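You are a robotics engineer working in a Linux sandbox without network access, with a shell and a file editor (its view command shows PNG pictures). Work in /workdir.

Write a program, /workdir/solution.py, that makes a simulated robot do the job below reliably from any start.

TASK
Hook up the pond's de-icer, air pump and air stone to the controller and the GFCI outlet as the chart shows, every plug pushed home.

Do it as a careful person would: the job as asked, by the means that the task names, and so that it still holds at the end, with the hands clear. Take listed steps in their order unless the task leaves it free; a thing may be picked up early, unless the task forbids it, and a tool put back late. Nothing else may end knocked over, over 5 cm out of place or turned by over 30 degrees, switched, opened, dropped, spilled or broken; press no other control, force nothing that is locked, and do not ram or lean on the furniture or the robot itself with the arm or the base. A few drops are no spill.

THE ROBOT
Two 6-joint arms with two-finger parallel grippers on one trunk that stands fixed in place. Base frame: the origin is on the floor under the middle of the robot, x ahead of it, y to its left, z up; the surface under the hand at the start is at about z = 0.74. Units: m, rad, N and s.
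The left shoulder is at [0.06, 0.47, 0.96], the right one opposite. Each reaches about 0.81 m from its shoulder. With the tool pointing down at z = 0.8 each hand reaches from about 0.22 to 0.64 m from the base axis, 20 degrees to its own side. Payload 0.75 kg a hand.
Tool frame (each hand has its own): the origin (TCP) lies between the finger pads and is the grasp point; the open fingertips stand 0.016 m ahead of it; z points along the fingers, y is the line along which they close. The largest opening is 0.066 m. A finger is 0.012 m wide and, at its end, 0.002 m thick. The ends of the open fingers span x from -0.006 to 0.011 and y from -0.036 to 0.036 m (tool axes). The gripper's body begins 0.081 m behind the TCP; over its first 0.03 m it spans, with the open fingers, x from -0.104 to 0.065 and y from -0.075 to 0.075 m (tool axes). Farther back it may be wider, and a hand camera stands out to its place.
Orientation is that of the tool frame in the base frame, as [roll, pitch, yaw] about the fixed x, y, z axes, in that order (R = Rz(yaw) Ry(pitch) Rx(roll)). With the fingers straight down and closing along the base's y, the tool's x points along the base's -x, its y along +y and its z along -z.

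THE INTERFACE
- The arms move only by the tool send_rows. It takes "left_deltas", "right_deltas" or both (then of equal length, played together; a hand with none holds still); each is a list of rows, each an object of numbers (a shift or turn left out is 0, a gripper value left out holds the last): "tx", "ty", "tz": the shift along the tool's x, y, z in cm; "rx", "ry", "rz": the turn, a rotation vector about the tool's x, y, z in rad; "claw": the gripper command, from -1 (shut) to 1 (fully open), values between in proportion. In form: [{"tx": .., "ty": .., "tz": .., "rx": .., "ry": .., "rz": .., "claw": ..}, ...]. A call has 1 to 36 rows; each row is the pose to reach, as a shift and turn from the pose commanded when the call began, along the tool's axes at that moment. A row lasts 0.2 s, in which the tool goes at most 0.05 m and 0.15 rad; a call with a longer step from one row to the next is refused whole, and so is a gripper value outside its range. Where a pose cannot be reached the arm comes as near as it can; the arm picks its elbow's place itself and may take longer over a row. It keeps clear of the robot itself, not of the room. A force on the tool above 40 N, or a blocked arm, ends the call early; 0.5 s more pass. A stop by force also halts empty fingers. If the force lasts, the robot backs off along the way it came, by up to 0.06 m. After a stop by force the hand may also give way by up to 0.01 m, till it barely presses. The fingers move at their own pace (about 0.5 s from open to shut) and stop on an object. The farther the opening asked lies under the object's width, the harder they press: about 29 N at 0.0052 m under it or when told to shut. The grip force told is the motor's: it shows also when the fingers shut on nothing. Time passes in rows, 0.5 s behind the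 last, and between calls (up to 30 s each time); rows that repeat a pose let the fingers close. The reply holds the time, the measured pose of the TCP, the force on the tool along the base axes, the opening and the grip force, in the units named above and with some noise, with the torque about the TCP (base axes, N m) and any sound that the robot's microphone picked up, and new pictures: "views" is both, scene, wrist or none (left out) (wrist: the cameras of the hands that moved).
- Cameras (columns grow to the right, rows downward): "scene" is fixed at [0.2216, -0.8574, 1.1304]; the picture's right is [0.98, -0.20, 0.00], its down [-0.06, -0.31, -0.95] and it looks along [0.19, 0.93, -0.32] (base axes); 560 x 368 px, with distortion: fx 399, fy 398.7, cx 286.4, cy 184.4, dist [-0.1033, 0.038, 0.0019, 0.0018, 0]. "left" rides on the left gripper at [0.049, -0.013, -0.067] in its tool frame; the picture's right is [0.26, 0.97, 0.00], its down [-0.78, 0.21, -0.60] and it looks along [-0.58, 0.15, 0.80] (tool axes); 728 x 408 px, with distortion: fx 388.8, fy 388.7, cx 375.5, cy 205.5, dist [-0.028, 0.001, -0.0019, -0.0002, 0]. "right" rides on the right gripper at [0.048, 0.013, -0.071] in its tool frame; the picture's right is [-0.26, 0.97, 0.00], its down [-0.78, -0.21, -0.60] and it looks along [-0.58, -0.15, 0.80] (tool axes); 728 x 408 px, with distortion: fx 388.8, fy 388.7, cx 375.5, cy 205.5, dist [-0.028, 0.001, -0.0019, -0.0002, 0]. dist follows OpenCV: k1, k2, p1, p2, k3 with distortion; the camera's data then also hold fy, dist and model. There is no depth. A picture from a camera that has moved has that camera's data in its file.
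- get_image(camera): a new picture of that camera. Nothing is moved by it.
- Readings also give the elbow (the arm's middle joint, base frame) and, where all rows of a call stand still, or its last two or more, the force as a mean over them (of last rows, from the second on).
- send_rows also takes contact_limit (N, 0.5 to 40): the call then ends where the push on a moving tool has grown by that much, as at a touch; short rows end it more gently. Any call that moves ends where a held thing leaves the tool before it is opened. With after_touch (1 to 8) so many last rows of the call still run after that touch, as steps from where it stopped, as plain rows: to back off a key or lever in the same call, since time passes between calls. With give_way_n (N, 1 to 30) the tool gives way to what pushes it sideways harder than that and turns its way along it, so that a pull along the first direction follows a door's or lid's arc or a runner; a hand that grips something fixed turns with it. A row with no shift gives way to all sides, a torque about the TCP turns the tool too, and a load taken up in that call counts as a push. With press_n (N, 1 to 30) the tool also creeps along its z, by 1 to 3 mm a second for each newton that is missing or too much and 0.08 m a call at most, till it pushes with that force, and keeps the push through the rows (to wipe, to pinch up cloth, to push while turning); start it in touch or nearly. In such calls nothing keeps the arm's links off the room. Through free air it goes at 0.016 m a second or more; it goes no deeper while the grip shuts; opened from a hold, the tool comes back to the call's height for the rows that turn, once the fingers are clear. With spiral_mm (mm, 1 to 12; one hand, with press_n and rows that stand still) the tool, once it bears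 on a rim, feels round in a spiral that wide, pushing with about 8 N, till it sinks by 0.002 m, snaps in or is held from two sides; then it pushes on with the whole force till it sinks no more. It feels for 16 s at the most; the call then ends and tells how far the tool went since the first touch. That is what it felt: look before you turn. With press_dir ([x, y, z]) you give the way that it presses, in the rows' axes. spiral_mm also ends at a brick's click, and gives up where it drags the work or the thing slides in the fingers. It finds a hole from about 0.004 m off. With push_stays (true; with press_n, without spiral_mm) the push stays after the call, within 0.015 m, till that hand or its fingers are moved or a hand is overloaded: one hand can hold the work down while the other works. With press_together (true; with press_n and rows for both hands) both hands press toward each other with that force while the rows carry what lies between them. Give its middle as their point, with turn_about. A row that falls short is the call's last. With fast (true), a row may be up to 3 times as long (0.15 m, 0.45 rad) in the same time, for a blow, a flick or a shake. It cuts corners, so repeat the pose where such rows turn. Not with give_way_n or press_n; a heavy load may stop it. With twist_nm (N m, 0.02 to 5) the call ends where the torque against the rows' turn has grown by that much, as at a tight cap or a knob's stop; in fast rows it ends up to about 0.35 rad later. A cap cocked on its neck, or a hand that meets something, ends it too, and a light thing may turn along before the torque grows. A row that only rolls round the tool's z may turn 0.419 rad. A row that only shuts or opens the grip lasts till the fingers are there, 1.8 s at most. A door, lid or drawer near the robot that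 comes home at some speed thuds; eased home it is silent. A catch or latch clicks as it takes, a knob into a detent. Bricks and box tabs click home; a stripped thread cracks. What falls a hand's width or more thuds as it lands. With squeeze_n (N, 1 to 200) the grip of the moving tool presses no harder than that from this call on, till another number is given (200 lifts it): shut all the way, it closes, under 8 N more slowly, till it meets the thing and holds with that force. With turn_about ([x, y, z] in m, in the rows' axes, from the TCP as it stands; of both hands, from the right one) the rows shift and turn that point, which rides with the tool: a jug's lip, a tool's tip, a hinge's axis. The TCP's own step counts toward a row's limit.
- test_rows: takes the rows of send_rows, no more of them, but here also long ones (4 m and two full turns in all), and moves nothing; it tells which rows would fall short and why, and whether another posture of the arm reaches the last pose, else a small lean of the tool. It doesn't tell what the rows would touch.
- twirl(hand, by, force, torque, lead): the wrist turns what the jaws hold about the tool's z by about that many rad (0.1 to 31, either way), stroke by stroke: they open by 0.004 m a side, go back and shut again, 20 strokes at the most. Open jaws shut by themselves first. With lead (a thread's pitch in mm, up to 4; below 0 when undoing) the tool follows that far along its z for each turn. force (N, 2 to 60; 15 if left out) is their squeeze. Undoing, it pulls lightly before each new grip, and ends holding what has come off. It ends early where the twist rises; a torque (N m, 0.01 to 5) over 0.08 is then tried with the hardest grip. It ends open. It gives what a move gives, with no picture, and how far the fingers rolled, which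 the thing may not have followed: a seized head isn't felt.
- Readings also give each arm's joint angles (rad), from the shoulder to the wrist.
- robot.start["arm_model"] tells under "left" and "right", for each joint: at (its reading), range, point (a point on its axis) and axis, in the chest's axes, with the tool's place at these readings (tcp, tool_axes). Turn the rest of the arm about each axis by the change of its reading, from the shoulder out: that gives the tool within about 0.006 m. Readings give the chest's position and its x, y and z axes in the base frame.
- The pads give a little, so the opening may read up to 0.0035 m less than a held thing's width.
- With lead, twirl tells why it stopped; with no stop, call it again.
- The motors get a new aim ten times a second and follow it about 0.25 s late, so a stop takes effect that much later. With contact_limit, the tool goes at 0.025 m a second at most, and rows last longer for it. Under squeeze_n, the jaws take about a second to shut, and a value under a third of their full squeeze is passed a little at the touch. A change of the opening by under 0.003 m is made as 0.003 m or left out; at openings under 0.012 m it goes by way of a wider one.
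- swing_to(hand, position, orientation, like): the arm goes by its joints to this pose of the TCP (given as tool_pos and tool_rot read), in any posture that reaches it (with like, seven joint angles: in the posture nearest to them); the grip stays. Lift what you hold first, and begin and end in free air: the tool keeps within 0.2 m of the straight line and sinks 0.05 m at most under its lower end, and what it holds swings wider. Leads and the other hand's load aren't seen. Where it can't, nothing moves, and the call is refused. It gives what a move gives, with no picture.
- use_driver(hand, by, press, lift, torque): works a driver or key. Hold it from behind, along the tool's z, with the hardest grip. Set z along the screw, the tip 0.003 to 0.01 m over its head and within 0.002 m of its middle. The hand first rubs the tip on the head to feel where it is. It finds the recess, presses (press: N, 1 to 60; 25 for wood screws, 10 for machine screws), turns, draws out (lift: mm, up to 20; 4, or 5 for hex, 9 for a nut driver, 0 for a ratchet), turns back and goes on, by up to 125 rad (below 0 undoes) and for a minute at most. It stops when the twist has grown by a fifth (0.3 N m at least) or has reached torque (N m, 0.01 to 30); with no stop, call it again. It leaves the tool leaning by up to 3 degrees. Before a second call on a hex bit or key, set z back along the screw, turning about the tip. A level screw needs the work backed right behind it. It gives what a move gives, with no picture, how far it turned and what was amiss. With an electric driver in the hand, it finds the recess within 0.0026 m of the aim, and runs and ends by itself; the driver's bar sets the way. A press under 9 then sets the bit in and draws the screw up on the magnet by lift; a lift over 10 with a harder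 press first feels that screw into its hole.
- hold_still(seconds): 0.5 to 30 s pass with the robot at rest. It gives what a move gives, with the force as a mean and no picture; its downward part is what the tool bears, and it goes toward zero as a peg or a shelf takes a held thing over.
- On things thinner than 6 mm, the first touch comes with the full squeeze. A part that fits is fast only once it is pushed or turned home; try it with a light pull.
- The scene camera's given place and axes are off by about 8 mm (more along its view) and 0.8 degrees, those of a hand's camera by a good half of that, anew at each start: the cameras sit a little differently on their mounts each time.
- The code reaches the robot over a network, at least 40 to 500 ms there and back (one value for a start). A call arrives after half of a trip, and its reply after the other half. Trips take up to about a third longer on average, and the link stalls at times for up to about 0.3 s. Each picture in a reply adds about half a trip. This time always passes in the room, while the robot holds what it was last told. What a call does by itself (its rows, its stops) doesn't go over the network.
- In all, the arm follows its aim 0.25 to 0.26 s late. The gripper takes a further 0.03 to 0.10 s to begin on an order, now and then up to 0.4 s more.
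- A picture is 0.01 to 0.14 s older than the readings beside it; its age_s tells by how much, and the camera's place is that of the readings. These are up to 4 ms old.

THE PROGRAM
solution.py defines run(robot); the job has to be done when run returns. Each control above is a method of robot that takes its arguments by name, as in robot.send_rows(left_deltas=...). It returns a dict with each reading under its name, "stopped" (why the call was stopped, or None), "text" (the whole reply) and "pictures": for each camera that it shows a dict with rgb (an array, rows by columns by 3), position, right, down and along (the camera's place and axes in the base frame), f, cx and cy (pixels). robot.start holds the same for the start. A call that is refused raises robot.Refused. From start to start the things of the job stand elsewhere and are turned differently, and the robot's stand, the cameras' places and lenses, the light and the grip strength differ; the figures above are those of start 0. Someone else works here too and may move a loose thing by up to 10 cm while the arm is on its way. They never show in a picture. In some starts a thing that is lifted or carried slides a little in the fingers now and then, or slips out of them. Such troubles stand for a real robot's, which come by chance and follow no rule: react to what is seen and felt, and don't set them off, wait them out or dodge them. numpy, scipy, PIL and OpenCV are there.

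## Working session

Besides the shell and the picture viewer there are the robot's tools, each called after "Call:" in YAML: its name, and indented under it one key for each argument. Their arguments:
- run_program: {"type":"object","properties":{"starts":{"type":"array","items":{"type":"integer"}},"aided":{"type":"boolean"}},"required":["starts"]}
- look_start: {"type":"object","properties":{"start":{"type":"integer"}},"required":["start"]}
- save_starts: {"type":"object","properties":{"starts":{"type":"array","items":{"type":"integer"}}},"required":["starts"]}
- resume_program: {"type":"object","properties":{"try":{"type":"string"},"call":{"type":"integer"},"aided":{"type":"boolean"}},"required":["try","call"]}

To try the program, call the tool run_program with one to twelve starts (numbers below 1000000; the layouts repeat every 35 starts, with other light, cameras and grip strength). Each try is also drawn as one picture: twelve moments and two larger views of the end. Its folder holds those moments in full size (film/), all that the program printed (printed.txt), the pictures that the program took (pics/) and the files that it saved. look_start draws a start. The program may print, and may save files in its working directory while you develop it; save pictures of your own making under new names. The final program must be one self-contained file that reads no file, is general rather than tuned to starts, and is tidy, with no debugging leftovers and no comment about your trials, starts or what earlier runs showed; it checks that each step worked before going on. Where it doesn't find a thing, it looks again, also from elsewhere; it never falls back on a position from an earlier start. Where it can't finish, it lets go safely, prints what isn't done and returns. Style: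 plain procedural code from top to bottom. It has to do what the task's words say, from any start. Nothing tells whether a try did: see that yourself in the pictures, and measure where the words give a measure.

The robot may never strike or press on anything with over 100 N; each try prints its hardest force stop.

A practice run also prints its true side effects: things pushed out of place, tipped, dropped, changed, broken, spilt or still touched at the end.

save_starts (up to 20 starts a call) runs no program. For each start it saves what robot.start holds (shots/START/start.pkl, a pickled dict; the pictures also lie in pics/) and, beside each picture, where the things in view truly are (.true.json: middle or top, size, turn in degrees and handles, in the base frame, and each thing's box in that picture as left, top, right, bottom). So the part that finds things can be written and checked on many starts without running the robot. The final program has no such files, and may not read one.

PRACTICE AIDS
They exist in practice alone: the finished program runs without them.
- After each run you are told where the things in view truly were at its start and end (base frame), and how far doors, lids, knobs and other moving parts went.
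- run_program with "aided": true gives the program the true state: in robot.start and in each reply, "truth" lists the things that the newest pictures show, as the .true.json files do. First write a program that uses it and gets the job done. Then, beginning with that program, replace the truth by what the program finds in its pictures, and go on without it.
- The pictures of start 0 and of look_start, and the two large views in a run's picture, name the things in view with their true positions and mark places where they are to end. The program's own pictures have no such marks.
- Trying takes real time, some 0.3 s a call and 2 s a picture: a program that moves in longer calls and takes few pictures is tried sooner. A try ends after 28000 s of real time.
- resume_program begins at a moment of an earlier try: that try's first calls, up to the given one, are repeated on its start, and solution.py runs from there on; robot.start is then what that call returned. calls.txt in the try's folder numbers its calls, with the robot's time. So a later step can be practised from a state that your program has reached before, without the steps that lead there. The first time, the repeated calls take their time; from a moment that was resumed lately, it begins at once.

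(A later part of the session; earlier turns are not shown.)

```bash
cd /workdir; cat dev/p1_geom.py
```

```text
from functools import lru_cache
from itertools import product

import cv2
import numpy as np
from scipy.ndimage import map_coordinates
from scipy.optimize import least_squares
from scipy.spatial.transform import Rotation

# ------------------------------------------------------------------ the robot

SIDE = {"left": 1.0, "right": -1.0}
UPPER_ARM = np.array([0.0596, 0.0, 0.3])
FOREARM, HAND = 0.3, 0.1997
WIDEST = 0.066
UP = np.array([0.0, 0.0, 1.0])

# The front of the robot's own base, and how far its top lies under the shoulders.
BASE_FRONT, BASE_BELOW = 0.172, 0.12

# For each joint: the range to use (short of a straight elbow or wrist) and its stiffness in N m / rad.
LOWEST = np.array([-3.05, -1.81, 0.40, -1.9, 0.12, -3.05])
HIGHEST = np.array([3.05, 1.22, 3.10, 1.9, 2.19, 3.05])
STIFFNESS = np.array([70.0, 265.0, 220.0, 75.0, 140.0, 10.0])

# ----------------------------------------------------------------- the things

# Each socket's mark on the common front of the devices: colour, distance to the
# left of POWER, height over the bench and radius. The GFCI's is its earth hole.
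MARKS = {
    "de-icer": ("red", 0.305, 0.050, 0.0133),
    "GFCI": ("black", 0.155, 0.0303, 0.0032),
    "HEATER": ("red", 0.055, 0.038, 0.017),
    "POWER": ("black", 0.0, 0.038, 0.017),
    "PUMP": ("yellow", -0.055, 0.038, 0.017),
    "12 V": ("yellow", -0.150, 0.034, 0.0123),
    "AIR": ("blue", -0.200, 0.034, 0.0123),
    "stone": ("blue", -0.315, 0.0258, 0.0123),
}
EARTH_BELOW = 0.0077

# The chart: each lead's inner and outer socket, and the distance between its plugs.
LEADS = [("HEATER", "de-icer", 0.43), ("POWER", "GFCI", 0.37), ("PUMP", "12 V", 0.33), ("AIR", "stone", 0.34)]

# Each kind of plug: colour, the width and height of its body and the length of its nose.
# A plug's frame lies in the middle of the body, with x towards the nose.
PLUGS = {
    "red": ("red", 0.018, 0.018, 0.012),
    "yellow": ("yellow", 0.013, 0.013, 0.010),
    "blue": ("blue", 0.015, 0.015, 0.013),
    "appliance": ("black", 0.022, 0.018, 0.012),
    "mains": ("black", 0.025, 0.024, 0.020),
}
HALF_BODY = 0.015

# The push that a grip on a plug's body carries without slipping, and the hardest push that a plug gets.
BODY_FORCE, FULL_FORCE = 14.0, 32.0

KINDS = {name: mark[0] for name, mark in MARKS.items()} | {"GFCI": "mains", "POWER": "appliance"}

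# The devices and the chart in the row's frame, as boxes with round corners:
# middle (x, y), half sizes (x, y), radius and height.
DEVICES = [
    (0.098, 0.305, 0.0, 0.0, 0.088, 0.075), (0.098, 0.305, 0.0, 0.0, 0.045, 0.11), (0.02, 0.305, 0.02, 0.02, 0.0, 0.07),
    (0.035, 0.155, 0.035, 0.038, 0.0, 0.114), (0.05, 0.0, 0.05, 0.083, 0.0, 0.091), (0.06, -0.175, 0.06, 0.048, 0.0, 0.069),
    (0.056, -0.315, 0.0, 0.0, 0.047, 0.045), (0.02, -0.315, 0.02, 0.018, 0.0, 0.043), (0.24, 0.0, 0.11, 0.3, 0.0, 0.27),
]


# ------------------------------------------------------------------- geometry

def turn(vector):
    return cv2.Rodrigues(np.asarray(vector, float))[0]


def turn_vector(matrix):
    return Rotation.from_matrix(matrix).as_rotvec()


def frame(position=(0, 0, 0), axes=np.eye(3)):
    pose = np.eye(4)
    pose[:3, :3], pose[:3, 3] = axes, position
    return pose


def inverse(pose):
    return frame(-pose[:3, :3].T @ pose[:3, 3], pose[:3, :3].T)


def apply(pose, points):
    return np.asarray(points, float) @ pose[:3, :3].T + pose[:3, 3]


def level(position, heading):
    """A level frame whose x points along the heading."""
    return frame(position, turn(UP * heading))


def wrap(angle):
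    return (angle + np.pi) % (2 * np.pi) - np.pi


def tool_at(arm, q):
    """The tool's pose for six joint angles."""
    s = -arm["side"]
    axes = turn([0, 0, s * q[0]]) @ turn([0, q[1], 0])
    position = arm["shoulder"] + axes @ UPPER_ARM
    axes = axes @ turn([0, q[2], 0])
    position = position + FOREARM * axes[:, 2]
    axes = axes @ turn([0, 0, s * q[3]]) @ turn([0, q[4], 0]) @ turn([0, 0, s * q[5]])
    return frame(position + HAND * axes[:, 2], axes)


def joints_for(arm, pose):
    """The joint angles (elbow up, wrist bent down) that come nearest to a pose."""
    s = -arm["side"]
    wrist = pose[:3, 3] - HAND * pose[:3, 2] - arm["shoulder"]
    a, b = np.linalg.norm(UPPER_ARM), FOREARM
    d = np.clip(np.linalg.norm(wrist), 0.05, a + b - 1e-4)
    bearing = np.arctan2(wrist[1], wrist[0])
    slope = np.arctan2(np.hypot(wrist[0], wrist[1]), wrist[2])
    upper = slope - np.arccos((a * a + d * d - b * b) / (2 * a * d)) - np.arctan2(UPPER_ARM[0], UPPER_ARM[2])
    fore = slope + np.arccos((b * b + d * d - a * a) / (2 * b * d))
    m = (turn([0, 0, bearing]) @ turn([0, fore, 0])).T @ pose[:3, :3]
    return np.array([s * bearing, upper, fore - upper, s * np.arctan2(m[1, 2], m[0, 2]),
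                     np.arccos(np.clip(m[2, 2], -1, 1)), s * np.arctan2(m[2, 1], -m[2, 0])])


def readings(reply, name):
    """One arm's readings from a reply."""
    axes = Rotation.from_euler("xyz", reply[name + "_tool_rot"]).as_matrix()
    return {"read": frame(reply[name + "_tool_pos"], axes),
            "q": np.delete(np.array(reply[name + "_joint angles"], float), 2),
            "width": reply[name + "_grip_width"],
            "force": np.array(reply[name + "_force"], float)}


def true_tool(arm, state, offsets=None):
    """Where the tool really is: its reading, put right by the joints' offsets."""
    offsets = arm["offsets"] if offsets is None else offsets
    return tool_at(arm, state["q"] + offsets) @ inverse(tool_at(arm, state["q"])) @ state["read"]


def new_arm(start, name):
    state = readings(start, name)
    picture = start["pictures"][name]
    axes = np.column_stack([picture["right"], picture["down"], picture["along"]])
    mount = inverse(state["read"]) @ frame(picture["position"], Rotation.from_matrix(axes).as_matrix())
    shoulder = np.add(start["chest position"], start["arm_model"][name]["point"][1])
    return {"name": name, "side": SIDE[name], "shoulder": shoulder, "offsets": np.zeros(6), "mount": mount,
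            "now": state, "aim": state["read"], "astray": True, "trim": np.zeros(6), "snapped": False}


# ------------------------------------------------------------------- pictures

def new_view(arm, picture):
    lens = (picture["f"], picture.get("fy", picture["f"]), picture["cx"], picture["cy"],
            *picture.get("dist", np.zeros(5))[:4])
    return dict(arm["now"], arm=arm, rgb=np.asarray(picture["rgb"]), lens=lens)


def camera_of(view):
    return true_tool(view["arm"], view) @ view["arm"]["mount"]


def pixels(view, camera, points):
    """Columns and rows of points; those behind the camera fall far outside."""
    fx, fy, cx, cy, k1, k2, p1, p2 = view["lens"]
    local = apply(inverse(camera), points)
    depth = np.maximum(local[..., 2], 1e-3)
    x, y = local[..., 0] / depth, local[..., 1] / depth
    r = np.minimum(x * x + y * y, 2.0)
    bend = 1 + k1 * r + k2 * r * r
    x1, y1 = np.clip(x, -2, 2), np.clip(y, -2, 2)
    return np.stack([fx * (x * bend + 2 * p1 * x1 * y1 + p2 * (r + 2 * x1 * x1)) + cx,
                     fy * (y * bend + 2 * p2 * x1 * y1 + p1 * (r + 2 * y1 * y1)) + cy], -1)


def sample(image, at, outside=0.0):
    return map_coordinates(image, [at[..., 1], at[..., 0]], order=1, cval=outside, output=np.float32)


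def in_picture(view, at):
    rows, columns = view["rgb"].shape[:2]
    return (at[..., 0] > 1) & (at[..., 0] < columns - 2) & (at[..., 1] > 1) & (at[..., 1] < rows - 2)


def balanced(view):
    """The picture's colours relative to the bench's wood."""
    image = cv2.GaussianBlur(view["rgb"].astype(np.float32), (0, 0), 0.7) + 4
    return image / view["arm"]["wood"].astype(np.float32)


def likeness(image, colour):
    """How much each pixel has of a colour: about 0 on wood and 1 on the colour itself."""
    r, g, b = image[..., 0], image[..., 1], image[..., 2]
    if colour == "red":
        return (r - np.maximum(g, b)) / r / 0.44
    if colour == "yellow":
        return (np.minimum(r, g) - b) / np.maximum(g, 0.35) / 0.48
    if colour == "blue":
        return (b - np.maximum(r, 0.62 * g)) / np.maximum(b, 0.35) / 0.62
    dark, grey = -np.log((r + g + b) / 3), np.log(b / r)
    grey = np.minimum(np.minimum(grey, 0.3), 1.5 - 2 * grey)
    return 0.65 * (dark - 0.3) + 2 * grey * np.clip((dark - 0.15) / 0.4, 0, 1)


def strength(image, colour):
    """Like likeness, but linear in the picture's values, so that blur shifts no edge."""
    weights = {"red": (1.0, -0.7, -0.3), "yellow": (0.5, 0.5, -1.0), "blue": (-0.9, 0.0, 0.9), "black": (-1.9, -0.1, 0.9)}
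    return image @ np.float32(weights[colour]) / 0.6


def steps_along(image, at, normals, reach):
    """Where an image falls most steeply along each normal: the offset and the fall."""
    offsets = np.arange(-reach - 1.5, reach + 1.51, 0.25)
    profile = sample(image, at[:, None] + offsets[:, None] * normals[:, None])
    fall = profile[:, :-12] - profile[:, 12:]
    offsets = offsets[6:-6]
    best = (fall * (1 - 0.3 * (offsets / reach) ** 2)).argmax(1)
    top = fall[np.arange(len(at)), best]
    weight = np.maximum(fall - 0.6 * top[:, None], 0) * (abs(offsets - offsets[best, None]) < 2.6)
    return (weight * offsets).sum(1) / (weight.sum(1) + 1e-9), top


# ---------------------------------------------------------------- the fingers

def finger(width, side, height):
    """A finger's corners in the tool frame, at its tip and so far up:
    front inner, rear inner, rear outer and front outer."""
    y = width / 2 - 0.00015
    tip = np.array([[-0.0013, y, 0.016], [0.0085, y, 0.016], [0.0085, y + 0.002, 0.016], [-0.0013, y + 0.002, 0.016]])
    flare = np.array([[-0.362, 0.1, -1], [0.2, 0.1, -1], [0.2, 0.432, -1], [-0.362, 0.432, -1]])
    return tip * [1, side, 1], (tip + height * flare) * [1, side, 1]


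def finger_outline(view, mount):
    """Points on the open fingers' outlines, with outward normals in the picture."""
    points, normals = [], []
    for side in (-1, 1):
        tip, top = finger(view["width"], side, 0.03)
        for a, b, count in ((top[0], tip[0], 14), (tip[0], tip[1], 8), (tip[2], (tip[2] + 2 * top[2]) / 3, 12)):
            line = a + np.linspace(0.15, 0.85, count)[:, None] * (b - a)
            run = np.gradient(pixels(view, mount, line), axis=0)
            points.append(line)
            normals.append(side * run[:, ::-1] * [1, -1] / np.linalg.norm(run, axis=1, keepdims=True))
    return np.vstack(points), np.vstack(normals)


def nudged(mount, change):
    return frame(mount[:3, 3] + change[:3], turn(change[3:]) @ mount[:3, :3])


def find_fingers(arm, views):
    """Fits the camera's seat on the hand to the fingers, which stay dark in all the views."""
    view = views[-1]
    light = np.percentile([v["rgb"].max(axis=2) for v in views], 75, axis=0).astype(np.float32)
    dark = -np.log(cv2.GaussianBlur(light, (0, 0), 0.7) + 10)
    shifts = np.stack(np.meshgrid(*[np.arange(-80.0, 81, 2)] * 2), -1).reshape(-1, 1, 2)
    best, change = -np.inf, None
    for ahead in np.arange(-0.024, 0.025, 0.003):
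        guess = np.r_[arm["mount"][:3, 2] * ahead, 0, 0, 0]
        points, normals = finger_outline(view, nudged(arm["mount"], guess))
        at = pixels(view, nudged(arm["mount"], guess), points) + shifts
        score = np.clip(sample(dark, at - 3 * normals, -4) - sample(dark, at + 3 * normals, -4), -0.5, 0.5).mean(1)
        if score.max() > best:
            best, change = score.max(), guess
            change[:3] -= arm["mount"][:3, :2] @ shifts[score.argmax(), 0] * (0.097 - ahead) / view["lens"][0]
    for reach in (10, 6, 3):
        points, normals = finger_outline(view, nudged(arm["mount"], change))
        at = pixels(view, nudged(arm["mount"], change), points)
        seen = at + steps_along(-light, at, normals, reach)[0][:, None] * normals

        def misfit(x):
            across = ((pixels(view, nudged(arm["mount"], x), points) - seen) * normals).sum(1)
            return np.r_[across, x[:3] * 30, x[3:] * 100]

        change = least_squares(misfit, change, loss="soft_l1", f_scale=0.5, x_scale=1e-3).x
    fits = np.median(abs(misfit(change)[:-6])) < 0.5
    arm["mount"] = nudged(arm["mount"], change)
    arm["edges"] = (view, points, seen, normals)
    inside, outside = (np.median(sample(light, seen + side * 4 * normals)) for side in (-1, 1))
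    shade = cv2.morphologyEx(np.uint8(light < 0.4 * inside + 0.6 * outside), cv2.MORPH_OPEN, np.ones((5, 5)))
    _, patches, sizes, _ = cv2.connectedComponentsWithStats(shade)
    arm["shade"] = cv2.dilate(shade * (sizes[patches, cv2.CC_STAT_AREA] > 5000), np.ones((5, 5))) > 0
    return fits


def clear_of_fingers(view):
    """The pixels that the fingers leave free."""
    arm = view["arm"]
    if view["width"] > WIDEST - 0.002:
        return np.float32(~arm["shade"])
    free = np.ones(arm["shade"].shape, np.float32)
    for side in (-1, 1):
        corners = pixels(view, arm["mount"], np.vstack(finger(view["width"] - 0.0008, side, 0.06)))
        cv2.fillConvexPoly(free, cv2.convexHull(np.int32(corners * 8)), 0, shift=3)
    return free


def find_wood(arm, views):
    """The bench's colour in this arm's camera."""
    spots = np.stack(np.meshgrid(np.arange(0.26, 0.44, 0.01), np.arange(-0.45, 0.45, 0.01), [0.74]), -1).reshape(-1, 3)
    colours = []
    for view in views:
        at = pixels(view, camera_of(view), spots)
        column, row = np.int32(at[sample(clear_of_fingers(view), at) > 0.99]).T
        colours.append(view["rgb"][row, column])
    arm["wood"] = np.median(np.vstack(colours), axis=0) + 4


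# ---------------------------------------------- the row of devices, and the arms

def row_frame(x):
    """The row's frame: on the bench under POWER, with x pointing into the sockets."""
    return level(x[:3], x[3])


def mark_at(row, name):
    return apply(row, [0, MARKS[name][1], MARKS[name][2]])


def rings_in(view):
    """Coloured rings with a hole in the middle, as (colour, pixel)."""
    image, found = balanced(view), []
    for colour in ("red", "yellow", "blue"):
        mask = np.uint8(likeness(image, colour) > 0.55)
        outlines, family = cv2.findContours(mask, cv2.RETR_CCOMP, cv2.CHAIN_APPROX_NONE)
        for hole, links in zip(outlines, family[0] if outlines else []):
            if links[3] < 0 or len(hole) < 8 or cv2.contourArea(outlines[links[3]]) < 120:
                continue
            rim = outlines[links[3]]
            middle, sizes, _ = cv2.fitEllipse(rim)
            area = cv2.contourArea(rim)
            if (abs(area / (np.pi / 4 * sizes[0] * sizes[1]) - 1) < 0.06
                    and 0.025 < cv2.contourArea(hole) / area < 0.4
                    and np.linalg.norm(hole[:, 0].mean(0) - middle) < 0.12 * max(sizes)):
                found.append((colour, hole[:, 0].mean(0)))
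    return found


def rough_row(views):
    """The row's place from the rings in the views, with the marks that these are."""
    rings = [(view, colour, at) for view in views for colour, at in rings_in(view)]
    if len(rings) < 4:
        return None, []
    grid = np.stack(np.meshgrid(np.arange(0.40, 0.68, 0.01), np.arange(-0.3, 0.35, 0.01), [0.74],
                                np.arange(-0.3, 0.31, 0.05)), -1).reshape(-1, 4)
    leftward = np.stack([-np.sin(grid[:, 3]), np.cos(grid[:, 3]), 0 * grid[:, 3]], -1)
    misses = []
    for view, colour, at in rings:
        camera = camera_of(view)
        misses.append({name: np.linalg.norm(pixels(view, camera, grid[:, :3] + leftward * left + UP * high) - at, axis=1)
                       for name, (kind, left, high, _) in MARKS.items() if kind == colour})
    best = sum(np.minimum(np.min(list(miss.values()), axis=0), 90) ** 2 for miss in misses).argmin()
    named = [min(miss, key=lambda name: miss[name][best]) for miss in misses]
    return grid[best], [(view, name, at) for (view, _, at), name, miss in zip(rings, named, misses) if miss[name][best] < 90]


def measure_mark(view, row, name, least=0.6):
    """The pixel of a mark's middle, from its rim near where the row puts it, or None."""
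    colour, left, high, radius = MARKS[name]
    camera, free = camera_of(view), clear_of_fingers(view)
    middle = mark_at(row, name)
    sight = middle - camera[:3, 3]
    if not in_picture(view, pixels(view, camera, middle)) or sight @ row[:3, 0] < 0.4 * np.linalg.norm(sight):
        return None
    size = view["lens"][0] * radius / np.linalg.norm(sight)
    if size < 4:
        return None
    image = strength(balanced(view), colour)
    angles = np.linspace(0, 2 * np.pi, 48, endpoint=False)
    spokes = np.outer(np.cos(angles), row[:3, 1]) + np.outer(np.sin(angles), UP)
    for reach in (np.clip(0.3 * size, 4, 10), 3):
        at = pixels(view, camera, middle + radius * spokes)
        run = np.roll(at, -1, 0) - np.roll(at, 1, 0)
        normals = run[:, ::-1] * [1, -1] / np.linalg.norm(run, axis=1, keepdims=True)
        normals *= np.sign(((at - at.mean(0)) * normals).sum())
        offset, fall = steps_along(image, at, normals, reach)
        seen = at + offset[:, None] * normals
        good = (fall > 0.2) & (sample(free, seen + 3 * normals) > 0.99) & (sample(free, seen - 3 * normals) > 0.99)
        if good.mean() < least:
            return None

        def misfit(x):
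            rim = middle + x[0] * row[:3, 1] + x[1] * UP + (radius + x[2]) * spokes[good]
            return np.r_[((pixels(view, camera, rim) - seen[good]) * normals[good]).sum(1), x[2] * 1000]

        fit = least_squares(misfit, np.zeros(3), loss="cauchy", f_scale=0.1 * reach, x_scale=1e-3)
        middle = middle + fit.x[0] * row[:3, 1] + fit.x[1] * UP
    if (abs(fit.fun[:-1]) < 0.6).sum() < least * len(angles) or abs(fit.x[2]) > 0.0005 + 0.04 * radius:
        return None
    return pixels(view, camera, middle)


def adjust(arms, place, sightings, scale):
    """Fits the row's place, the joints' offsets and the cameras' seats to sightings of marks."""
    def misfit(x):
        row, parts, cameras = row_frame(x), [[(x[2] - 0.74) * 200]], {}
        own = {arm["name"]: x[4 + 12 * i:16 + 12 * i] for i, arm in enumerate(arms)}
        for view, name, at in sightings:
            arm, y = view["arm"], own[view["arm"]["name"]]
            if id(view) not in cameras:
                cameras[id(view)] = true_tool(arm, view, y[:6]) @ nudged(arm["mount"], y[6:])
            parts.append(pixels(view, cameras[id(view)], mark_at(row, name)) - at)
        for arm in arms:
            y, (view, points, seen, normals) = own[arm["name"]], arm["edges"]
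            parts.append(((pixels(view, nudged(arm["mount"], y[6:]), points) - seen) * normals).sum(1))
            parts.append(np.r_[y[:6] * [25, 40, 40, 12, 12, 12], y[9:] * 80])
        return np.concatenate(parts)

    start = np.concatenate([place] + [np.r_[arm["offsets"], np.zeros(6)] for arm in arms])
    fit = least_squares(misfit, start, loss="cauchy", f_scale=scale, x_scale=1e-3, max_nfev=25)
    for i, arm in enumerate(arms):
        y = fit.x[4 + 12 * i:16 + 12 * i]
        arm["offsets"], arm["mount"] = y[:6], nudged(arm["mount"], y[6:])
    return fit.x[:4], np.linalg.norm(fit.fun[1:1 + 2 * len(sightings)].reshape(-1, 2), axis=1)


def calibrate(arms, views):
    """The row's frame, with the arms calibrated on it; None if the views don't tell it."""
    place, sightings = rough_row(views)
    if place is None:
        return None, []
    for scale in (20, 3):
        place, misses = adjust(arms, place, sightings, scale)
    sightings = [(view, name, measure_mark(view, row_frame(place), name)) for view in views for name in MARKS]
    sightings = [s for s in sightings if s[2] is not None]
    if len(sightings) < 6:
        return None, []
    place, misses = adjust(arms, place, sightings, 1.0)
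    return row_frame(place), [s for s, miss in zip(sightings, misses) if miss < 2]
```

```bash
cd /workdir; cat dev/p2_move.py
```

```text
# --------------------------------------------------------------------- moving

def hand_axes(heading, tilt, lean=0.0):
    """The tool pointing down, its camera at the back: tilted towards the heading, leaning about it."""
    return turn(UP * heading) @ turn([lean, 0, 0]) @ turn([0, -tilt, 0]) @ np.diag([-1.0, 1.0, -1.0])


def comfort(q):
    """How far (rad) a posture stays from the ends of the joints' ranges."""
    return min((q - LOWEST).min(), (HIGHEST - q).min())


def posture(arm, pose):
    """The joint readings at which the tool truly has this pose."""
    return joints_for(arm, pose) - arm["offsets"]


def tool_now(arm):
    return true_tool(arm, arm["now"])


def jacobian(arm, q):
    """How the tool shifts and turns with each joint."""
    pose = tool_at(arm, q)
    moved = [tool_at(arm, q + 1e-5 * step) for step in np.eye(6)]
    return np.array([np.r_[m[:3, 3] - pose[:3, 3], turn_vector(m[:3, :3] @ pose[:3, :3].T)] for m in moved]).T / 1e-5


def between(a, b, t):
    return frame(a[:3, 3] + t * (b[:3, 3] - a[:3, 3]), a[:3, :3] @ turn(t * turn_vector(a[:3, :3].T @ b[:3, :3])))


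def apart(a, b):
    return np.linalg.norm(a[:3, 3] - b[:3, 3]), np.linalg.norm(turn_vector(a[:3, :3].T @ b[:3, :3]))


def route(arm, start, goal, pace):
    """Poses from a start to a goal: the TCP goes straight where it can, and the hand
    turns as the joints would, so that the wrist passes no singular posture."""
    length, angle = apart(start, goal)
    if length < 0.03 and angle < 0.1:
        count = int(length / pace) + 1
        return [between(start, goal, (i + 1) / count) for i in range(count)]
    q0, q1 = joints_for(arm, start), joints_for(arm, goal)
    shares = np.linspace(0, 1, 21)
    swung = [tool_at(arm, q0 + t * (q1 - q0)) for t in shares]
    poses = [frame(start[:3, 3] + t * (goal[:3, 3] - start[:3, 3]), pose[:3, :3]) for t, pose in zip(shares, swung)]
    if min(comfort(joints_for(arm, pose)) for pose in poses) < min(comfort(q0), comfort(q1), 0.0) - 0.05:
        poses = swung
    gone = np.cumsum([0] + [max(np.divide(apart(a, b), (pace, 3 * pace))) + 1e-9 for a, b in zip(poses, poses[1:])])
    places = np.interp(np.linspace(0, gone[-1], int(gone[-1]) + 2)[1:], gone, np.arange(21))
    return [between(poses[min(int(p), 19)], poses[min(int(p), 19) + 1], p - min(int(p), 19)) for p in places]


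def command(robot, arm, poses, opening=None):
    """Sends poses as rows and keeps track of the arm. Tells whether all of them ran."""
    name = arm["name"]
    for begin in range(0, len(poses), 30):
        part, rows = poses[begin:begin + 30], []
        for pose in part:
            step = inverse(arm["aim"]) @ pose
            numbers = np.r_[100 * step[:3, 3], turn_vector(step[:3, :3])]
            rows.append(dict(zip(("tx", "ty", "tz", "rx", "ry", "rz"), map(float, numbers))))
            if opening is not None:
                rows[-1]["claw"] = float(np.clip(2 * opening / WIDEST - 1, -1, 1))
        reply = robot.send_rows(**{name + "_deltas": rows}, views="none")
        arm["now"], arm["aim"] = readings(reply, name), part[-1]
        arm["snapped"] |= any(sound in str(reply.get("heard")) for sound in ("snap", "click"))
        if reply["stopped"] or any("out of reach" in key for key in reply):
            arm["aim"], arm["astray"] = arm["now"]["read"], True
            return False
    return True


def move(robot, arm, *goals, opening=None, pace=0.04):
    """Takes the tool through true poses, as nearly as its soft joints follow."""
    poses = [arm["aim"]]
    for goal in goals:
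        poses += route(arm, poses[-1], tool_at(arm, posture(arm, goal)), pace)
    return command(robot, arm, poses[1:] + poses[-1:], opening)


def trimmed(arm, pose):
    """The command for a true pose, allowing for what the creeping tool was found to trail by."""
    aim = tool_at(arm, posture(arm, pose))
    return frame(aim[:3, 3] + arm["trim"][:3], turn(arm["trim"][3:]) @ aim[:3, :3])


def creep(robot, arm, goal, way, stations, point=(0, 0, 0)):
    """Steers a point of the tool along a line through a goal, by stations (mm past the goal). It only ever
    goes forward, so that the joints' friction stays the same, and ends where something holds it up."""
    arm["trim"], arm["snapped"] = np.zeros(6), False
    for number, station in enumerate(np.divide(stations, 1000)):
        target = frame(way * station) @ goal
        if not command(robot, arm, route(arm, arm["aim"], trimmed(arm, target), 0.012)):
            return
        error = apply(target, point) - apply(tool_now(arm), point)
        lag = error @ way
        if station - lag > (stations[-1] - 1) / 1000 or arm["snapped"] or (station > 0 and lag > 0.008):
            return
        if station > -0.003 and station - lag > -0.003 and stations[-1] > 0:
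            if lag > 0.0028:
                return
            error -= lag * way
        elif number < 2:
            arm["trim"][3:] += 0.8 * turn_vector(target[:3, :3] @ tool_now(arm)[:3, :3].T)
        arm["trim"][:3] = np.clip(arm["trim"][:3] + (0.6 if number else 0.9) * error, -0.02, 0.02)


def grip(robot, arm, opening):
    """Sets the fingers and returns the opening that they reach."""
    command(robot, arm, [arm["aim"]] * 4, opening)
    return arm["now"]["width"]


def push(robot, arm, pose, seat, force):
    """Makes the tool, held up near a pose, push straight along a seat's axis. The soft waist needs a command
    far to the side for that; the part of the force that takes more than it keeps up comes as a short thrust."""
    q = joints_for(arm, trimmed(arm, pose))
    moves, lever = jacobian(arm, q), apply(seat, (HALF_BODY, 0, 0)) - pose[:3, 3]
    give = moves.T @ np.r_[seat[:3, 0], np.cross(lever, seat[:3, 0])] / STIFFNESS
    reach = np.linalg.norm(moves[:3] @ give)
    steady, start = min(force, 0.066 / reach), joints_for(arm, arm["aim"])
    count = int(abs(q + steady * give - start).max() / 0.02) + 1
    orders = list(np.linspace(start, q + steady * give, count + 1)[1:])
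    if force > steady:
        rise = list(q + np.linspace(steady, force, int((force - steady) * reach / 0.042) + 2)[:, None] * give)
        orders += rise + rise[::-1][1:]
    command(robot, arm, [tool_at(arm, order) for order in orders + orders[-1:]])


def look(robot, arm):
    return new_view(arm, robot.get_image(camera=arm["name"])["pictures"][arm["name"]])


def parking(arm):
    return frame((0.30, arm["side"] * 0.50, 1.05), hand_axes(0, -0.1))


def park(robot, arm):
    """Takes the open hand up and out of the other one's way. A swing there makes its commanded pose known."""
    pose = parking(arm)
    if apart(tool_now(arm), pose)[0] > 0.04:
        travel(robot, arm, pose, WIDEST)
    if arm["astray"]:
        reply = robot.swing_to(hand=arm["name"], position=pose[:3, 3].tolist(),
                               orientation=Rotation.from_matrix(pose[:3, :3]).as_euler("xyz").tolist(),
                               like=np.insert(joints_for(arm, pose), 2, 0).tolist())
        arm["now"], arm["aim"], arm["astray"] = readings(reply, arm["name"]), pose, False


def travel(robot, arm, goal, opening):
    """Takes the empty hand to a pose, keeping it above the devices on the way."""
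    here, goals = tool_now(arm), []
    if np.hypot(*(goal - here)[:2, 3]) > 0.03 or apart(here, goal)[1] > 0.4:
        goals = [frame(np.r_[pose[:2, 3], 0.895], pose[:3, :3]) for pose in (here, goal) if pose[2, 3] < 0.875]
    if here[2, 3] < 0.875 and goals:
        move(robot, arm, goals.pop(0))
    return move(robot, arm, *goals, goal, opening=opening)


# ------------------------------------------------------------------ the survey

# Poses of the left hand (x, y, z, and heading, tilt and lean in degrees) that show the
# bench and the sockets; the right hand takes their mirror images.
BENCH_LOOKS = [(0.26, 0.46, 1.02, 0, -15, 0), (0.26, 0.27, 1.02, 0, -15, 0), (0.26, 0.08, 1.02, 0, -15, 0)]
ROW_LOOKS = [(0.36, 0.03, 0.88, -10, 30, -10), (0.36, 0.04, 0.86, 35, 18, 0), (0.39, 0.16, 0.84, 0, 20, -12),
             (0.36, 0.30, 0.87, -50, 10, 0), (0.39, 0.30, 0.84, 5, 10, 10), (0.37, 0.20, 0.88, 45, 25, -10)]


def look_from(robot, arm, x, y, z, heading, tilt, lean):
    side = arm["side"]
    move(robot, arm, frame((x, side * y, z), hand_axes(*np.radians([side * heading, tilt, side * lean]))), opening=WIDEST)
    return look(robot, arm)


def survey(robot, arms):
    """Looks round with both hands and calibrates them. Returns the row's frame and the views."""
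    views = []
    for arm in arms:
        park(robot, arm)
    for arm in arms:
        own = [look_from(robot, arm, *pose) for pose in BENCH_LOOKS + ROW_LOOKS]
        park(robot, arm)
        find_fingers(arm, own)
        find_wood(arm, own)
        views += own
    return calibrate(arms, views)[0], views
```

```bash
cd /workdir; cat dev/p3_plugs.py
```

```text
# ---------------------------------------------------------------- seeing plugs

def barrel(*rings):
    """The corners of a round part, from its (x, radius) rings in mm."""
    angles = np.linspace(0, 2 * np.pi, 20, endpoint=False)
    return np.array([(x, r * np.cos(a), r * np.sin(a)) for x, r in rings for a in angles]) / 1000


def block(back, front, width, height, radius):
    """The corners of a box with round edges, from its sizes in mm."""
    ways = np.array([way for way in product((-1, 0, 1), repeat=3) if any(way)])
    ways = ways / np.linalg.norm(ways, axis=1, keepdims=True)
    cores = product((back + radius, front - radius), (radius - width / 2, width / 2 - radius), (radius - height / 2, height / 2 - radius))
    return np.vstack([core + radius * ways for core in cores]) / 1000


def parts_of(kind):
    """The convex parts that show in a plug's colour, and last its cord, which may bend."""
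    tail = [barrel((-15, 4.55), (-25, 3.1)), barrel((-24, 3.5), (-45, 5))]
    if kind == "mains":
        return [block(-14.6, 14.6, 24.3, 23.5, 2.7)] + tail
    if kind == "appliance":
        return [block(-14.3, 14.4, 21.0, 17.1, 2.3), block(13, 26.9, 15.2, 9.7, 0.7)] + tail
    r = PLUGS[kind][1] * 500 - 0.05
    return [barrel((15, r - 0.9), (14.1, r), (-12.9, r), (-15, r - 2.1))] + tail


PARTS = {kind: parts_of(kind) for kind in PLUGS}
WIDE = (-0.015, 0.015, 0.0025)


def first(entry):
    return entry[0]


def outline(view, camera, kind, pose, spacing):
    """Points (in the plug's frame) along a plug's outline in a view, with their outward normals."""
    hulls, points, normals = [], [], []
    for part in PARTS[kind]:
        at = pixels(view, camera, apply(pose, part))
        order = cv2.convexHull(np.float32(at), returnPoints=False)[:, 0]
        run = np.roll(at[order], -1, 0) - at[order]
        length = np.linalg.norm(run, axis=1) + 1e-9
        hulls.append((part[order], at[order], run, length, run[:, ::-1] * [1, -1] / length[:, None]))
    for hull in hulls[:-1]:
        corners, at, run, length, outward = hull
        gone = np.r_[0, np.cumsum(length)]
        stations = np.arange(1e-6, gone[-1], max(spacing, gone[-1] / 200))
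        edge = np.searchsorted(gone, stations) - 1
        share = ((stations - gone[edge]) / length[edge])[:, None]
        spots = (at[edge] + share * run[edge])[:, None]
        bare = np.all([((spots - other[1]) * other[4]).sum(2).max(1) > 1.5 for other in hulls if other is not hull], axis=0)
        points.append((corners[edge] + share * (np.roll(corners, -1, 0) - corners)[edge])[bare])
        normals.append(outward[edge][bare])
    return np.vstack(points), np.vstack(normals)


def colour_map(view, colour):
    """The view's likeness to a colour, from 0 to 1; unknown where a finger could be taken for it."""
    if colour not in view:
        value = np.clip(likeness(balanced(view), colour), 0, 1)
        if colour == "black":
            value[clear_of_fingers(view) == 0] = np.nan
        view[colour] = np.float32(value)
    return view[colour]


def shifted(pose, change):
    return pose @ frame(change[:3], turn(change[3:]))


def best_match(view, kind, pose, turns=np.zeros((1, 3)), shifts=np.zeros((1, 3)), least=0.6):
    """The turn and shift of a pose at which a plug's outline stands out most, and how much:
    1 at best, and less if not the least share of the outline is in sight."""
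    camera, image = camera_of(view), colour_map(view, PLUGS[kind][0])
    gap = max(2.0, 0.0016 * view["lens"][0] / max(np.linalg.norm(pose[:3, 3] - camera[:3, 3]), 0.05))
    best = (-1.0, np.zeros(6))
    for vector in turns:
        turned = pose @ frame(axes=turn(vector))
        points, normals = outline(view, camera, kind, turned, gap)
        at = pixels(view, camera, apply(turned, points) + (shifts @ pose[:3, :3].T)[:, None])
        step = sample(image, at - gap * normals, np.nan) - sample(image, at + gap * normals, np.nan)
        known = np.maximum(np.isfinite(step).sum(1), least * len(points) + 1)
        score = np.nansum(np.clip(step, -0.2, 0.45), axis=1) / known / 0.45
        if score.max() > best[0]:
            best = (score.max(), np.r_[shifts[score.argmax()], vector])
    return best


def fit_plug(view, kind, prior, spread, change):
    """Fits a plug's outline to the edges in a view, beginning at a change of the prior pose, which is
    known to within the spread. Returns the pose and the share of the outline that was found."""
    colour, camera = PLUGS[kind][0], camera_of(view)
    image = strength(balanced(view), colour)
    for reach in (6, 4, 3, 3):
        points, normals = outline(view, camera, kind, shifted(prior, change), 2.0)
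        at = pixels(view, camera, apply(shifted(prior, change), points))
        offset, fall = steps_along(image, at, normals, reach)
        shown = np.isfinite(sample(colour_map(view, colour), at + 3 * normals, np.nan))
        good = shown & (fall > 0.1)
        slopes = np.array([((pixels(view, camera, apply(shifted(prior, change + step), points)) - at) * normals).sum(1)
                           for step in np.diag(spread) * 0.01]).T * 100
        noise = (1.0 if colour == "black" else 0.4) ** 2 * max(good.sum() / 8, 1)
        step = np.zeros(6)
        for doubt in (reach, reach / 2, reach / 4, reach / 6):
            weight = good / (1 + ((offset - slopes @ step) / doubt) ** 2) / noise
            step = np.linalg.solve(slopes.T * weight @ slopes + np.eye(6), slopes.T @ (weight * offset) - change / spread)
        change = change + step * spread
    found = good & (abs(offset - slopes @ step) < 1.5)
    return shifted(prior, change), found.sum() / max(shown.sum(), 0.5 * len(points) + 1)


def grid(*ranges):
    """All combinations of three (from, to, step) ranges; a plain number stands for itself."""
    return np.array(list(product(*[np.arange(r[0], r[1] + 1e-9, r[2]) if np.ndim(r) else [r] for r in ranges])), float)


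def bench_spots(site, height):
    """A 2 mm raster at a height over the bench."""
    rasters = np.meshgrid(np.arange(0.17, 0.72, 0.002), np.arange(-0.64, 0.70, 0.002), site["row"][2, 3] + height)
    return np.stack(rasters, -1)[:, :, 0]


def plugs_in(view, site, kind):
    """The loose plugs of a kind that a view shows on the bench, as (score, pose)."""
    colour, _, height, _ = PLUGS[kind]
    camera = camera_of(view)
    spots = bench_spots(site, height / 2)
    mass = np.nan_to_num(sample(colour_map(view, colour), pixels(view, camera, spots)))
    mass *= np.linalg.norm(spots - camera[:3, 3], axis=2) < 2.5 * (camera[2, 3] - spots[..., 2])
    peaks = cv2.blur(mass, (5, 5)) - 0.7 * cv2.blur(mass, (31, 31))
    found = []
    for _ in range(25):
        index = np.unravel_index(peaks.argmax(), peaks.shape)
        if peaks[index] < 0.5 or len(found) == 6:
            break
        cv2.circle(peaks, (int(index[1]), int(index[0])), 12, 0, -1)
        if clearance(site, np.linspace(spots[index], camera[:3, 3], 60)).min() < 0.002:
            continue
        pose = level(spots[index], 0)
        pose = shifted(pose, best_match(view, kind, pose, grid(0, 0, (0, 6.2, np.pi / 12)), grid(WIDE, WIDE, 0))[1])
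        found.append(max((plug_on_bench(view, kind, pose @ level((0, 0, 0), flip), 0.004) for flip in (0, np.pi)), key=first))
    return [(score, pose) for score, pose in sorted(found, key=first, reverse=True) if clearance(site, pose[None, :3, 3])[0] > 0.003]


def plug_on_bench(view, kind, pose, doubt):
    """A lying plug's score and pose in a view, from a guess that is good to about the doubt."""
    change = best_match(view, kind, pose, grid(0, 0, (-0.2, 0.2, 0.1)), grid((-doubt, doubt, 0.002), (-doubt, doubt, 0.002), 0))[1]
    pose = fit_plug(view, kind, pose, np.array([0.02, 0.02, 0.002, 0.001, 0.02, 0.5]), change)[0]
    cord = sample(colour_map(view, PLUGS[kind][0]), pixels(view, camera_of(view), apply(pose, grid((-0.03, -0.018, 0.002), 0, 0))), 0.7)
    return best_match(view, kind, pose)[0] * (0.6 + 0.4 * min(np.nan_to_num(cord, nan=0.7).mean() / 0.8, 1)), pose


def wholly_shown(view, pose):
    """Tells whether a view has all of a lying plug, from its cord to its nose, clear of the fingers."""
    spots = apply(pose, grid((-0.032, 0.032, 0.008), (-0.012, 0.012, 0.012), 0))
    return sample(clear_of_fingers(view), pixels(view, camera_of(view), spots)).min() > 0.99


def plug_in_hand(view, kind, hold):
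    """The held plug's pose in the tool's frame, from a view and its pose as last known; None if it doesn't show."""
    tool = true_tool(view["arm"], view)
    prior = tool @ hold
    near = best_match(view, kind, prior, grid(0, (-0.04, 0.04, 0.04), 0), grid((-0.002, 0.002, 0.001), 0, 0))
    far = best_match(view, kind, prior, grid(0, (-0.6, 0.6, 0.06), 0), grid((-0.014, 0.014, 0.001), 0, (-0.01, 0.006, 0.001)))
    slid = far[0] > near[0] + 0.12
    spread = [0.006, 0.0003, 0.004, 0.001, 0.3, 0.02] if slid else [0.003, 0.0003, 0.001, 0.001, 0.04, 0.02]
    pose, share = fit_plug(view, kind, prior, np.array(spread), (far if slid else near)[1])
    along, _, over = apply(inverse(pose) @ tool, (0.003, 0, 0.016))
    return inverse(tool) @ pose if share > 0.45 and max(near[0], far[0]) > 0.6 and abs(along) < 0.018 and over < 0.003 else None


def gap_at(view, socket, seat):
    """How far the plug in a socket stands out of it in a view; None if no plug shows there.
    The ring round the socket has the plug's colour, so what lies in front of it doesn't count."""
    kind, (colour, _, _, radius) = KINDS[socket], MARKS[socket]
    view = dict(view, **{colour: colour_map(view, colour).copy()})
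    ring = pixels(view, camera_of(view), apply(seat, barrel((15, 1000 * radius + 1))))
    cv2.fillConvexPoly(view[colour], cv2.convexHull(np.int32(ring)), np.nan)
    score, change = best_match(view, kind, seat, grid(0, (-0.06, 0, 0.06), (-0.06, 0.06, 0.06)),
                               grid((-PLUGS[kind][3] - 0.002, 0.002, 0.001), (-0.002, 0.002, 0.001), 0), 0.2)
    pose = fit_plug(view, kind, seat, np.array([0.01, 0.001, 0.0005, 0.001, 0.02, 0.04]), change)[0]
    return -(inverse(seat) @ pose)[0, 3] if score > 0.6 else None


def leads_in(views, site):
    """For each colour, the points of the open bench where the views show a lead of that colour."""
    spots = bench_spots(site, 0.003)
    x, y, _ = apply(inverse(site["row"]), spots).transpose(2, 0, 1)
    bare = (spots[..., 0] > BASE_FRONT + 0.012) & ((x < -0.012) | (y > 0.42) | (y < -0.39))
    leads = {}
    for colour, least in (("red", 0.6), ("yellow", 0.6), ("blue", 0.6), ("black", 0.42)):
        seen = np.zeros(bare.shape, np.uint8)
        for view in views:
            camera = camera_of(view)
            near = bare & (abs(spots[..., 1] - camera[1, 3]) < 0.14)
            seen[near] |= sample(colour_map(view, colour), pixels(view, camera, spots[near])) > least
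        leads[colour] = spots[cv2.morphologyEx(seen, cv2.MORPH_OPEN, np.ones((2, 2))) > 0]
    return leads
```

```bash
cd /workdir; cat dev/p4_plan.py
```

```text
# -------------------------------------------------------------------- planning

def clearance(site, points):
    """How far points stay from the devices, the plugs in their sockets and the robot's base."""
    boxes = np.array(DEVICES + [(-0.02, MARKS[name][1], 0.02, PLUGS[KINDS[name]][1] / 2, 0.0, MARKS[name][2] + 0.015)
                                for name in site["plugged"]])
    local = apply(inverse(site["row"]), points)[:, None]
    aside = np.linalg.norm(np.maximum(abs(local[..., :2] - boxes[:, :2]) - boxes[:, 2:4], 0), axis=2) - boxes[:, 4]
    devices = np.hypot(np.maximum(aside, 0), np.maximum(local[..., 2] - boxes[:, 5], 0)).min(1)
    beyond = np.maximum(points[:, ::2] - (BASE_FRONT, site["arms"][0]["shoulder"][2] - BASE_BELOW), 0)
    return np.minimum(devices, np.linalg.norm(beyond, axis=1))


@lru_cache(maxsize=None)
def hand_points(opening):
    """Points on the hand's underside, in the tool's frame: fingers, rail, camera and bracket."""
    plates = [(-0.0013 - 0.39 * up, 0.0085 + 0.27 * up, opening / 2 + 0.002 + 0.443 * up, 0.016 - up) for up in np.arange(0, 0.062, 0.01)]
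    plates += [(-0.032, 0.025, 0.076, -0.08), (-0.032, 0.025, 0.076, -0.1), (0.03, 0.065, 0.023, -0.07),
               (0.03, 0.067, 0.023, -0.097), (-0.115, -0.04, 0.028, -0.095)]
    return np.array([(x, y, z) for low, high, half, z in plates
                     for x in np.linspace(low, high, int((high - low) / 0.02) + 2) for y in np.linspace(-half, half, int(half / 0.007) + 2)])


def awkwardness(site, arm, pose, opening):
    """What a tool pose costs for being near the arm's limits or near the devices; infinite if it won't do."""
    ease = comfort(posture(arm, pose))
    if ease < 0.01:
        return np.inf
    points = apply(pose, hand_points(opening))
    body = points[hand_points(opening)[:, 2] < -0.06]
    room = min(clearance(site, points).min(), body[:, 2].min() - site["row"][2, 3] - 0.015)
    return np.inf if room < 0.002 else 4 * max(1 - ease / 0.3, 0) ** 2 + 5 * max(1 - room / 0.012, 0) ** 2


def seat_of(site, socket):
    """The pose of a plug that is home in a socket."""
    _, left, high, _ = MARKS[socket]
    return site["row"] @ frame((-HALF_BODY, left, high + (EARTH_BELOW if socket == "GFCI" else 0)))


def is_round(kind):
    return PLUGS[kind][0] != "black"


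def rolled(pose, angle):
    return pose @ frame(axes=turn([angle, 0, 0]))


def lying(site, pose, kind):
    """The level pose on the bench under a pose."""
    return level(np.r_[pose[:2, 3], site["row"][2, 3] + PLUGS[kind][2] / 2], np.arctan2(pose[1, 0], pose[0, 0]))


def grasp_of(kind, plug, tilt, lean, high=False):
    """For a lying plug: the tool's pose with a fingertip on the bench, the plug's pose in the shut hand and the
    opening to come with. A square plug rolls up to lie flat between leaning pads. A high grasp lies farther
    forward and stays above a cord beside the plug."""
    _, width, height, _ = PLUGS[kind]
    axes, span, middle = hand_axes(0, tilt, lean), width, height / 2
    if not is_round(kind):
        span = width * np.cos(lean) + height * abs(np.sin(lean))
        middle = (height * np.cos(lean) + width * abs(np.sin(lean))) / 2
    lowest = min((finger(width, side, 0)[0] @ axes[2]).min() for side in (-1, 1))
    along, rise = (0.003, min(height / 2 - 0.003, 0.007)) if high else (-0.003, 0)
    depth = (middle + lowest - rise - 0.003 * axes[2, 0]) / axes[2, 2]
    hold = frame((0.003, 0, depth), hand_axes(0, tilt).T) @ frame((-along, 0, 0))
    return rolled(frame(UP * (middle - height / 2)) @ plug, lean) @ inverse(hold), hold, round(span + 0.01, 3)


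def hover_over(grasp):
    return grasp @ frame((0.01, 0, -0.04))


def grasps_for(site, kind, plug, high):
    """The best way to pick a lying plug up, for each arm and tilt that has one."""
    ways = []
    for arm, tilt in product(site["arms"], np.radians(np.arange(-10, 41, 5))):
        options = []
        for lean in np.radians(np.arange(-40, 41, 5)):
            grasp, hold, opening = grasp_of(kind, plug, tilt, lean, high)
            cost = awkwardness(site, arm, grasp, opening)
            if cost < np.inf:
                cost += awkwardness(site, arm, hover_over(grasp), opening) / 2
                cost += (lean / (0.3 if is_round(kind) else 0.22)) ** 2 + ((tilt - 0.35) / 0.2) ** 2
                options.append({"cost": cost, "arm": arm, "tilt": tilt, "lean": lean, "high": high, "hold": hold})
        ways += sorted(options, key=lambda way: way["cost"])[:1]
    return [way for way in ways if way["cost"] < np.inf]


def way_in(site, socket, arm, hold):
    """The cost of plugging a held plug in, and the best roll of the plug for it."""
    kind, seat, options = KINDS[socket], seat_of(site, socket), []
    opening = PLUGS[kind][1] + 0.008
    for roll in np.radians(np.arange(-20, 21, 10) if is_round(kind) else [0]):
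        cost = sum(awkwardness(site, arm, rolled(seat @ frame((-back, 0, 0)), roll) @ inverse(hold), opening) for back in (0, 0.065))
        options.append((cost + (roll / 0.3) ** 2 + 10 * abs(seat[1, 3] - arm["shoulder"][1]), roll))
    return min(options)


def from_behind(site, socket):
    """The best way to take a plug in its socket by the sleeve behind its body: the arm, the plug's roll
    and its pose in the hand when the fingers' front edges bear on the body."""
    options, others = [], dict(site, plugged=site["plugged"] - {socket})
    for arm, tilt, roll in product(site["arms"], (0.2, 0.35, 0.5), (-0.3, 0, 0.3)):
        hold = frame((-0.0038, 0, 0.009), hand_axes(0, tilt).T) @ frame((HALF_BODY, 0, 0))
        pose = rolled(seat_of(site, socket), roll) @ inverse(hold)
        cost = awkwardness(others, arm, pose, 0.03) + awkwardness(others, arm, hover_over(pose), 0.03)
        cost += ((tilt - 0.35) / 0.15) ** 2 + (roll / 0.3) ** 2 + 10 * abs(pose[1, 3] - arm["shoulder"][1])
        options.append((cost, arm, roll, hold))
    return min(options, key=first)[1:]


def direct_plan(site, socket, grasps):
    """The cost and the grasp of the best way from the bench straight into a socket."""
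    return min([(way["cost"] + way_in(site, socket, way["arm"], way["hold"])[0], way) for way in grasps] + [(np.inf, None)], key=first)


def rest_for(site, socket, grasps):
    """The cost, the grasp and the place for laying a plug down where it is easy to take to its socket."""
    kind, options = KINDS[socket], [(np.inf, None, None)]
    others = [pose[:3, 3] for name, pose in site["loose"].items() if name != socket]
    for back, aside, heading in product((0.11, 0.16, 0.21), (-0.12, -0.06, 0, 0.06, 0.12), (-0.7, 0, 0.7)):
        place = lying(site, seat_of(site, socket) @ level((-back, aside, 0), heading), kind)
        crowding = sum(max(1 - np.linalg.norm(other - place[:3, 3]) / 0.09, 0) * 20 for other in others)
        again = [{"cost": awkwardness(site, arm, grasp, opening), "arm": arm, "hold": hold} for arm in site["arms"]
                 for grasp, hold, opening in (grasp_of(kind, place, tilt, 0) for tilt in (0.35, 0.55))]
        cost = min(direct_plan(site, socket, [way for way in again if way["cost"] < np.inf])[0], 30) + crowding + 15 * abs(aside) + abs(heading)
        options += [(cost + way["cost"] + awkwardness(site, way["arm"], place @ inverse(way["hold"]), 0.035), way, place) for way in grasps]
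    return min(options, key=first)


def mate_of(socket):
    """The socket at the other end of a socket's lead, and the distance between that lead's plugs."""
    for inner, outer, length in LEADS:
        if socket in (inner, outer):
            return (outer if socket == inner else inner), length


def before(site, socket, distance):
    """The point of the bench at a distance before a socket."""
    return apply(site["row"], (-distance, MARKS[socket][1], 0))


def distances(points, point):
    return np.linalg.norm(points[:, :2] - point[:2], axis=1)


def cord_grasps(site, cord, others, end):
    """Ways to pinch a cord where it lies straight and alone, those nearest to an end first: (arm, pose)."""
    for point in cord[np.argsort(distances(cord, end))][::6]:
        near = cord[distances(cord, point) < 0.013]
        middle = near.mean(0) - UP * 0.002
        spreads, ways = np.linalg.eigh(np.cov(near[:, :2].T, bias=True))
        if spreads[0] > 0.0028 ** 2 or spreads[1] < 0.006 ** 2 or distances(others, middle).min(initial=1) < 0.02:
            continue
        options = []
        for arm, flip, tilt in product(site["arms"], (0, np.pi), (0, 0.25, 0.5)):
            pose = frame(middle, hand_axes(np.arctan2(ways[1, 1], ways[0, 1]) + flip, tilt)) @ frame((-0.003, 0, -0.016))
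            cost = awkwardness(site, arm, pose, 0.03) + awkwardness(site, arm, hover_over(pose), 0.03)
            options.append((cost + tilt + abs(posture(arm, pose)[5]), arm, pose))
        if min(options, key=first)[0] < 6:
            yield min(options, key=first)[1:]


def drag_for(site, socket, leads, end):
    """How to drag the loose end of a socket's lead into the open: the arm, its pose on the cord
    and the shift; None if there is no way."""
    colour, (mate, length) = MARKS[socket][0], mate_of(socket)
    cord, others = leads[colour], np.vstack([points for name, points in leads.items() if name != colour])
    anchor = before(site, mate, 0.06)
    if mate in site["plugged"]:
        cord = cord[(distances(cord, anchor) > 0.05) & (distances(cord, anchor) < length)]
    if len(cord) < 20:
        return None
    end = cord[distances(cord, anchor).argmax()] if end is None else end
    for arm, pose in cord_grasps(site, cord, others, end):
        free = length - 0.09 - np.linalg.norm(pose[:3, 3] - end)
        taut = max(free, np.linalg.norm(pose[:3, 3] - anchor)) if mate in site["plugged"] else np.inf
        options = [(np.inf, None)]
        for shift in grid((-0.16, 0.12, 0.02), (-0.16, 0.16, 0.02), 0):
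            place = end + shift
            if np.linalg.norm(shift) > 0.05 and np.linalg.norm(pose[:3, 3] + shift - anchor) < taut:
                cost = 8 * max(1 - distances(others, place).min(initial=1) / 0.04, 0) + 10 * np.linalg.norm(shift)
                cost += 20 * max(1 - clearance(site, place[None])[0] / 0.11, 0) + 10 * np.linalg.norm(place - before(site, socket, 0.16))
                options.append((cost + awkwardness(site, arm, frame(shift) @ pose, 0.03), shift))
        if min(options, key=first)[0] < 16:
            return arm, pose, min(options, key=first)[1]
    return None
```

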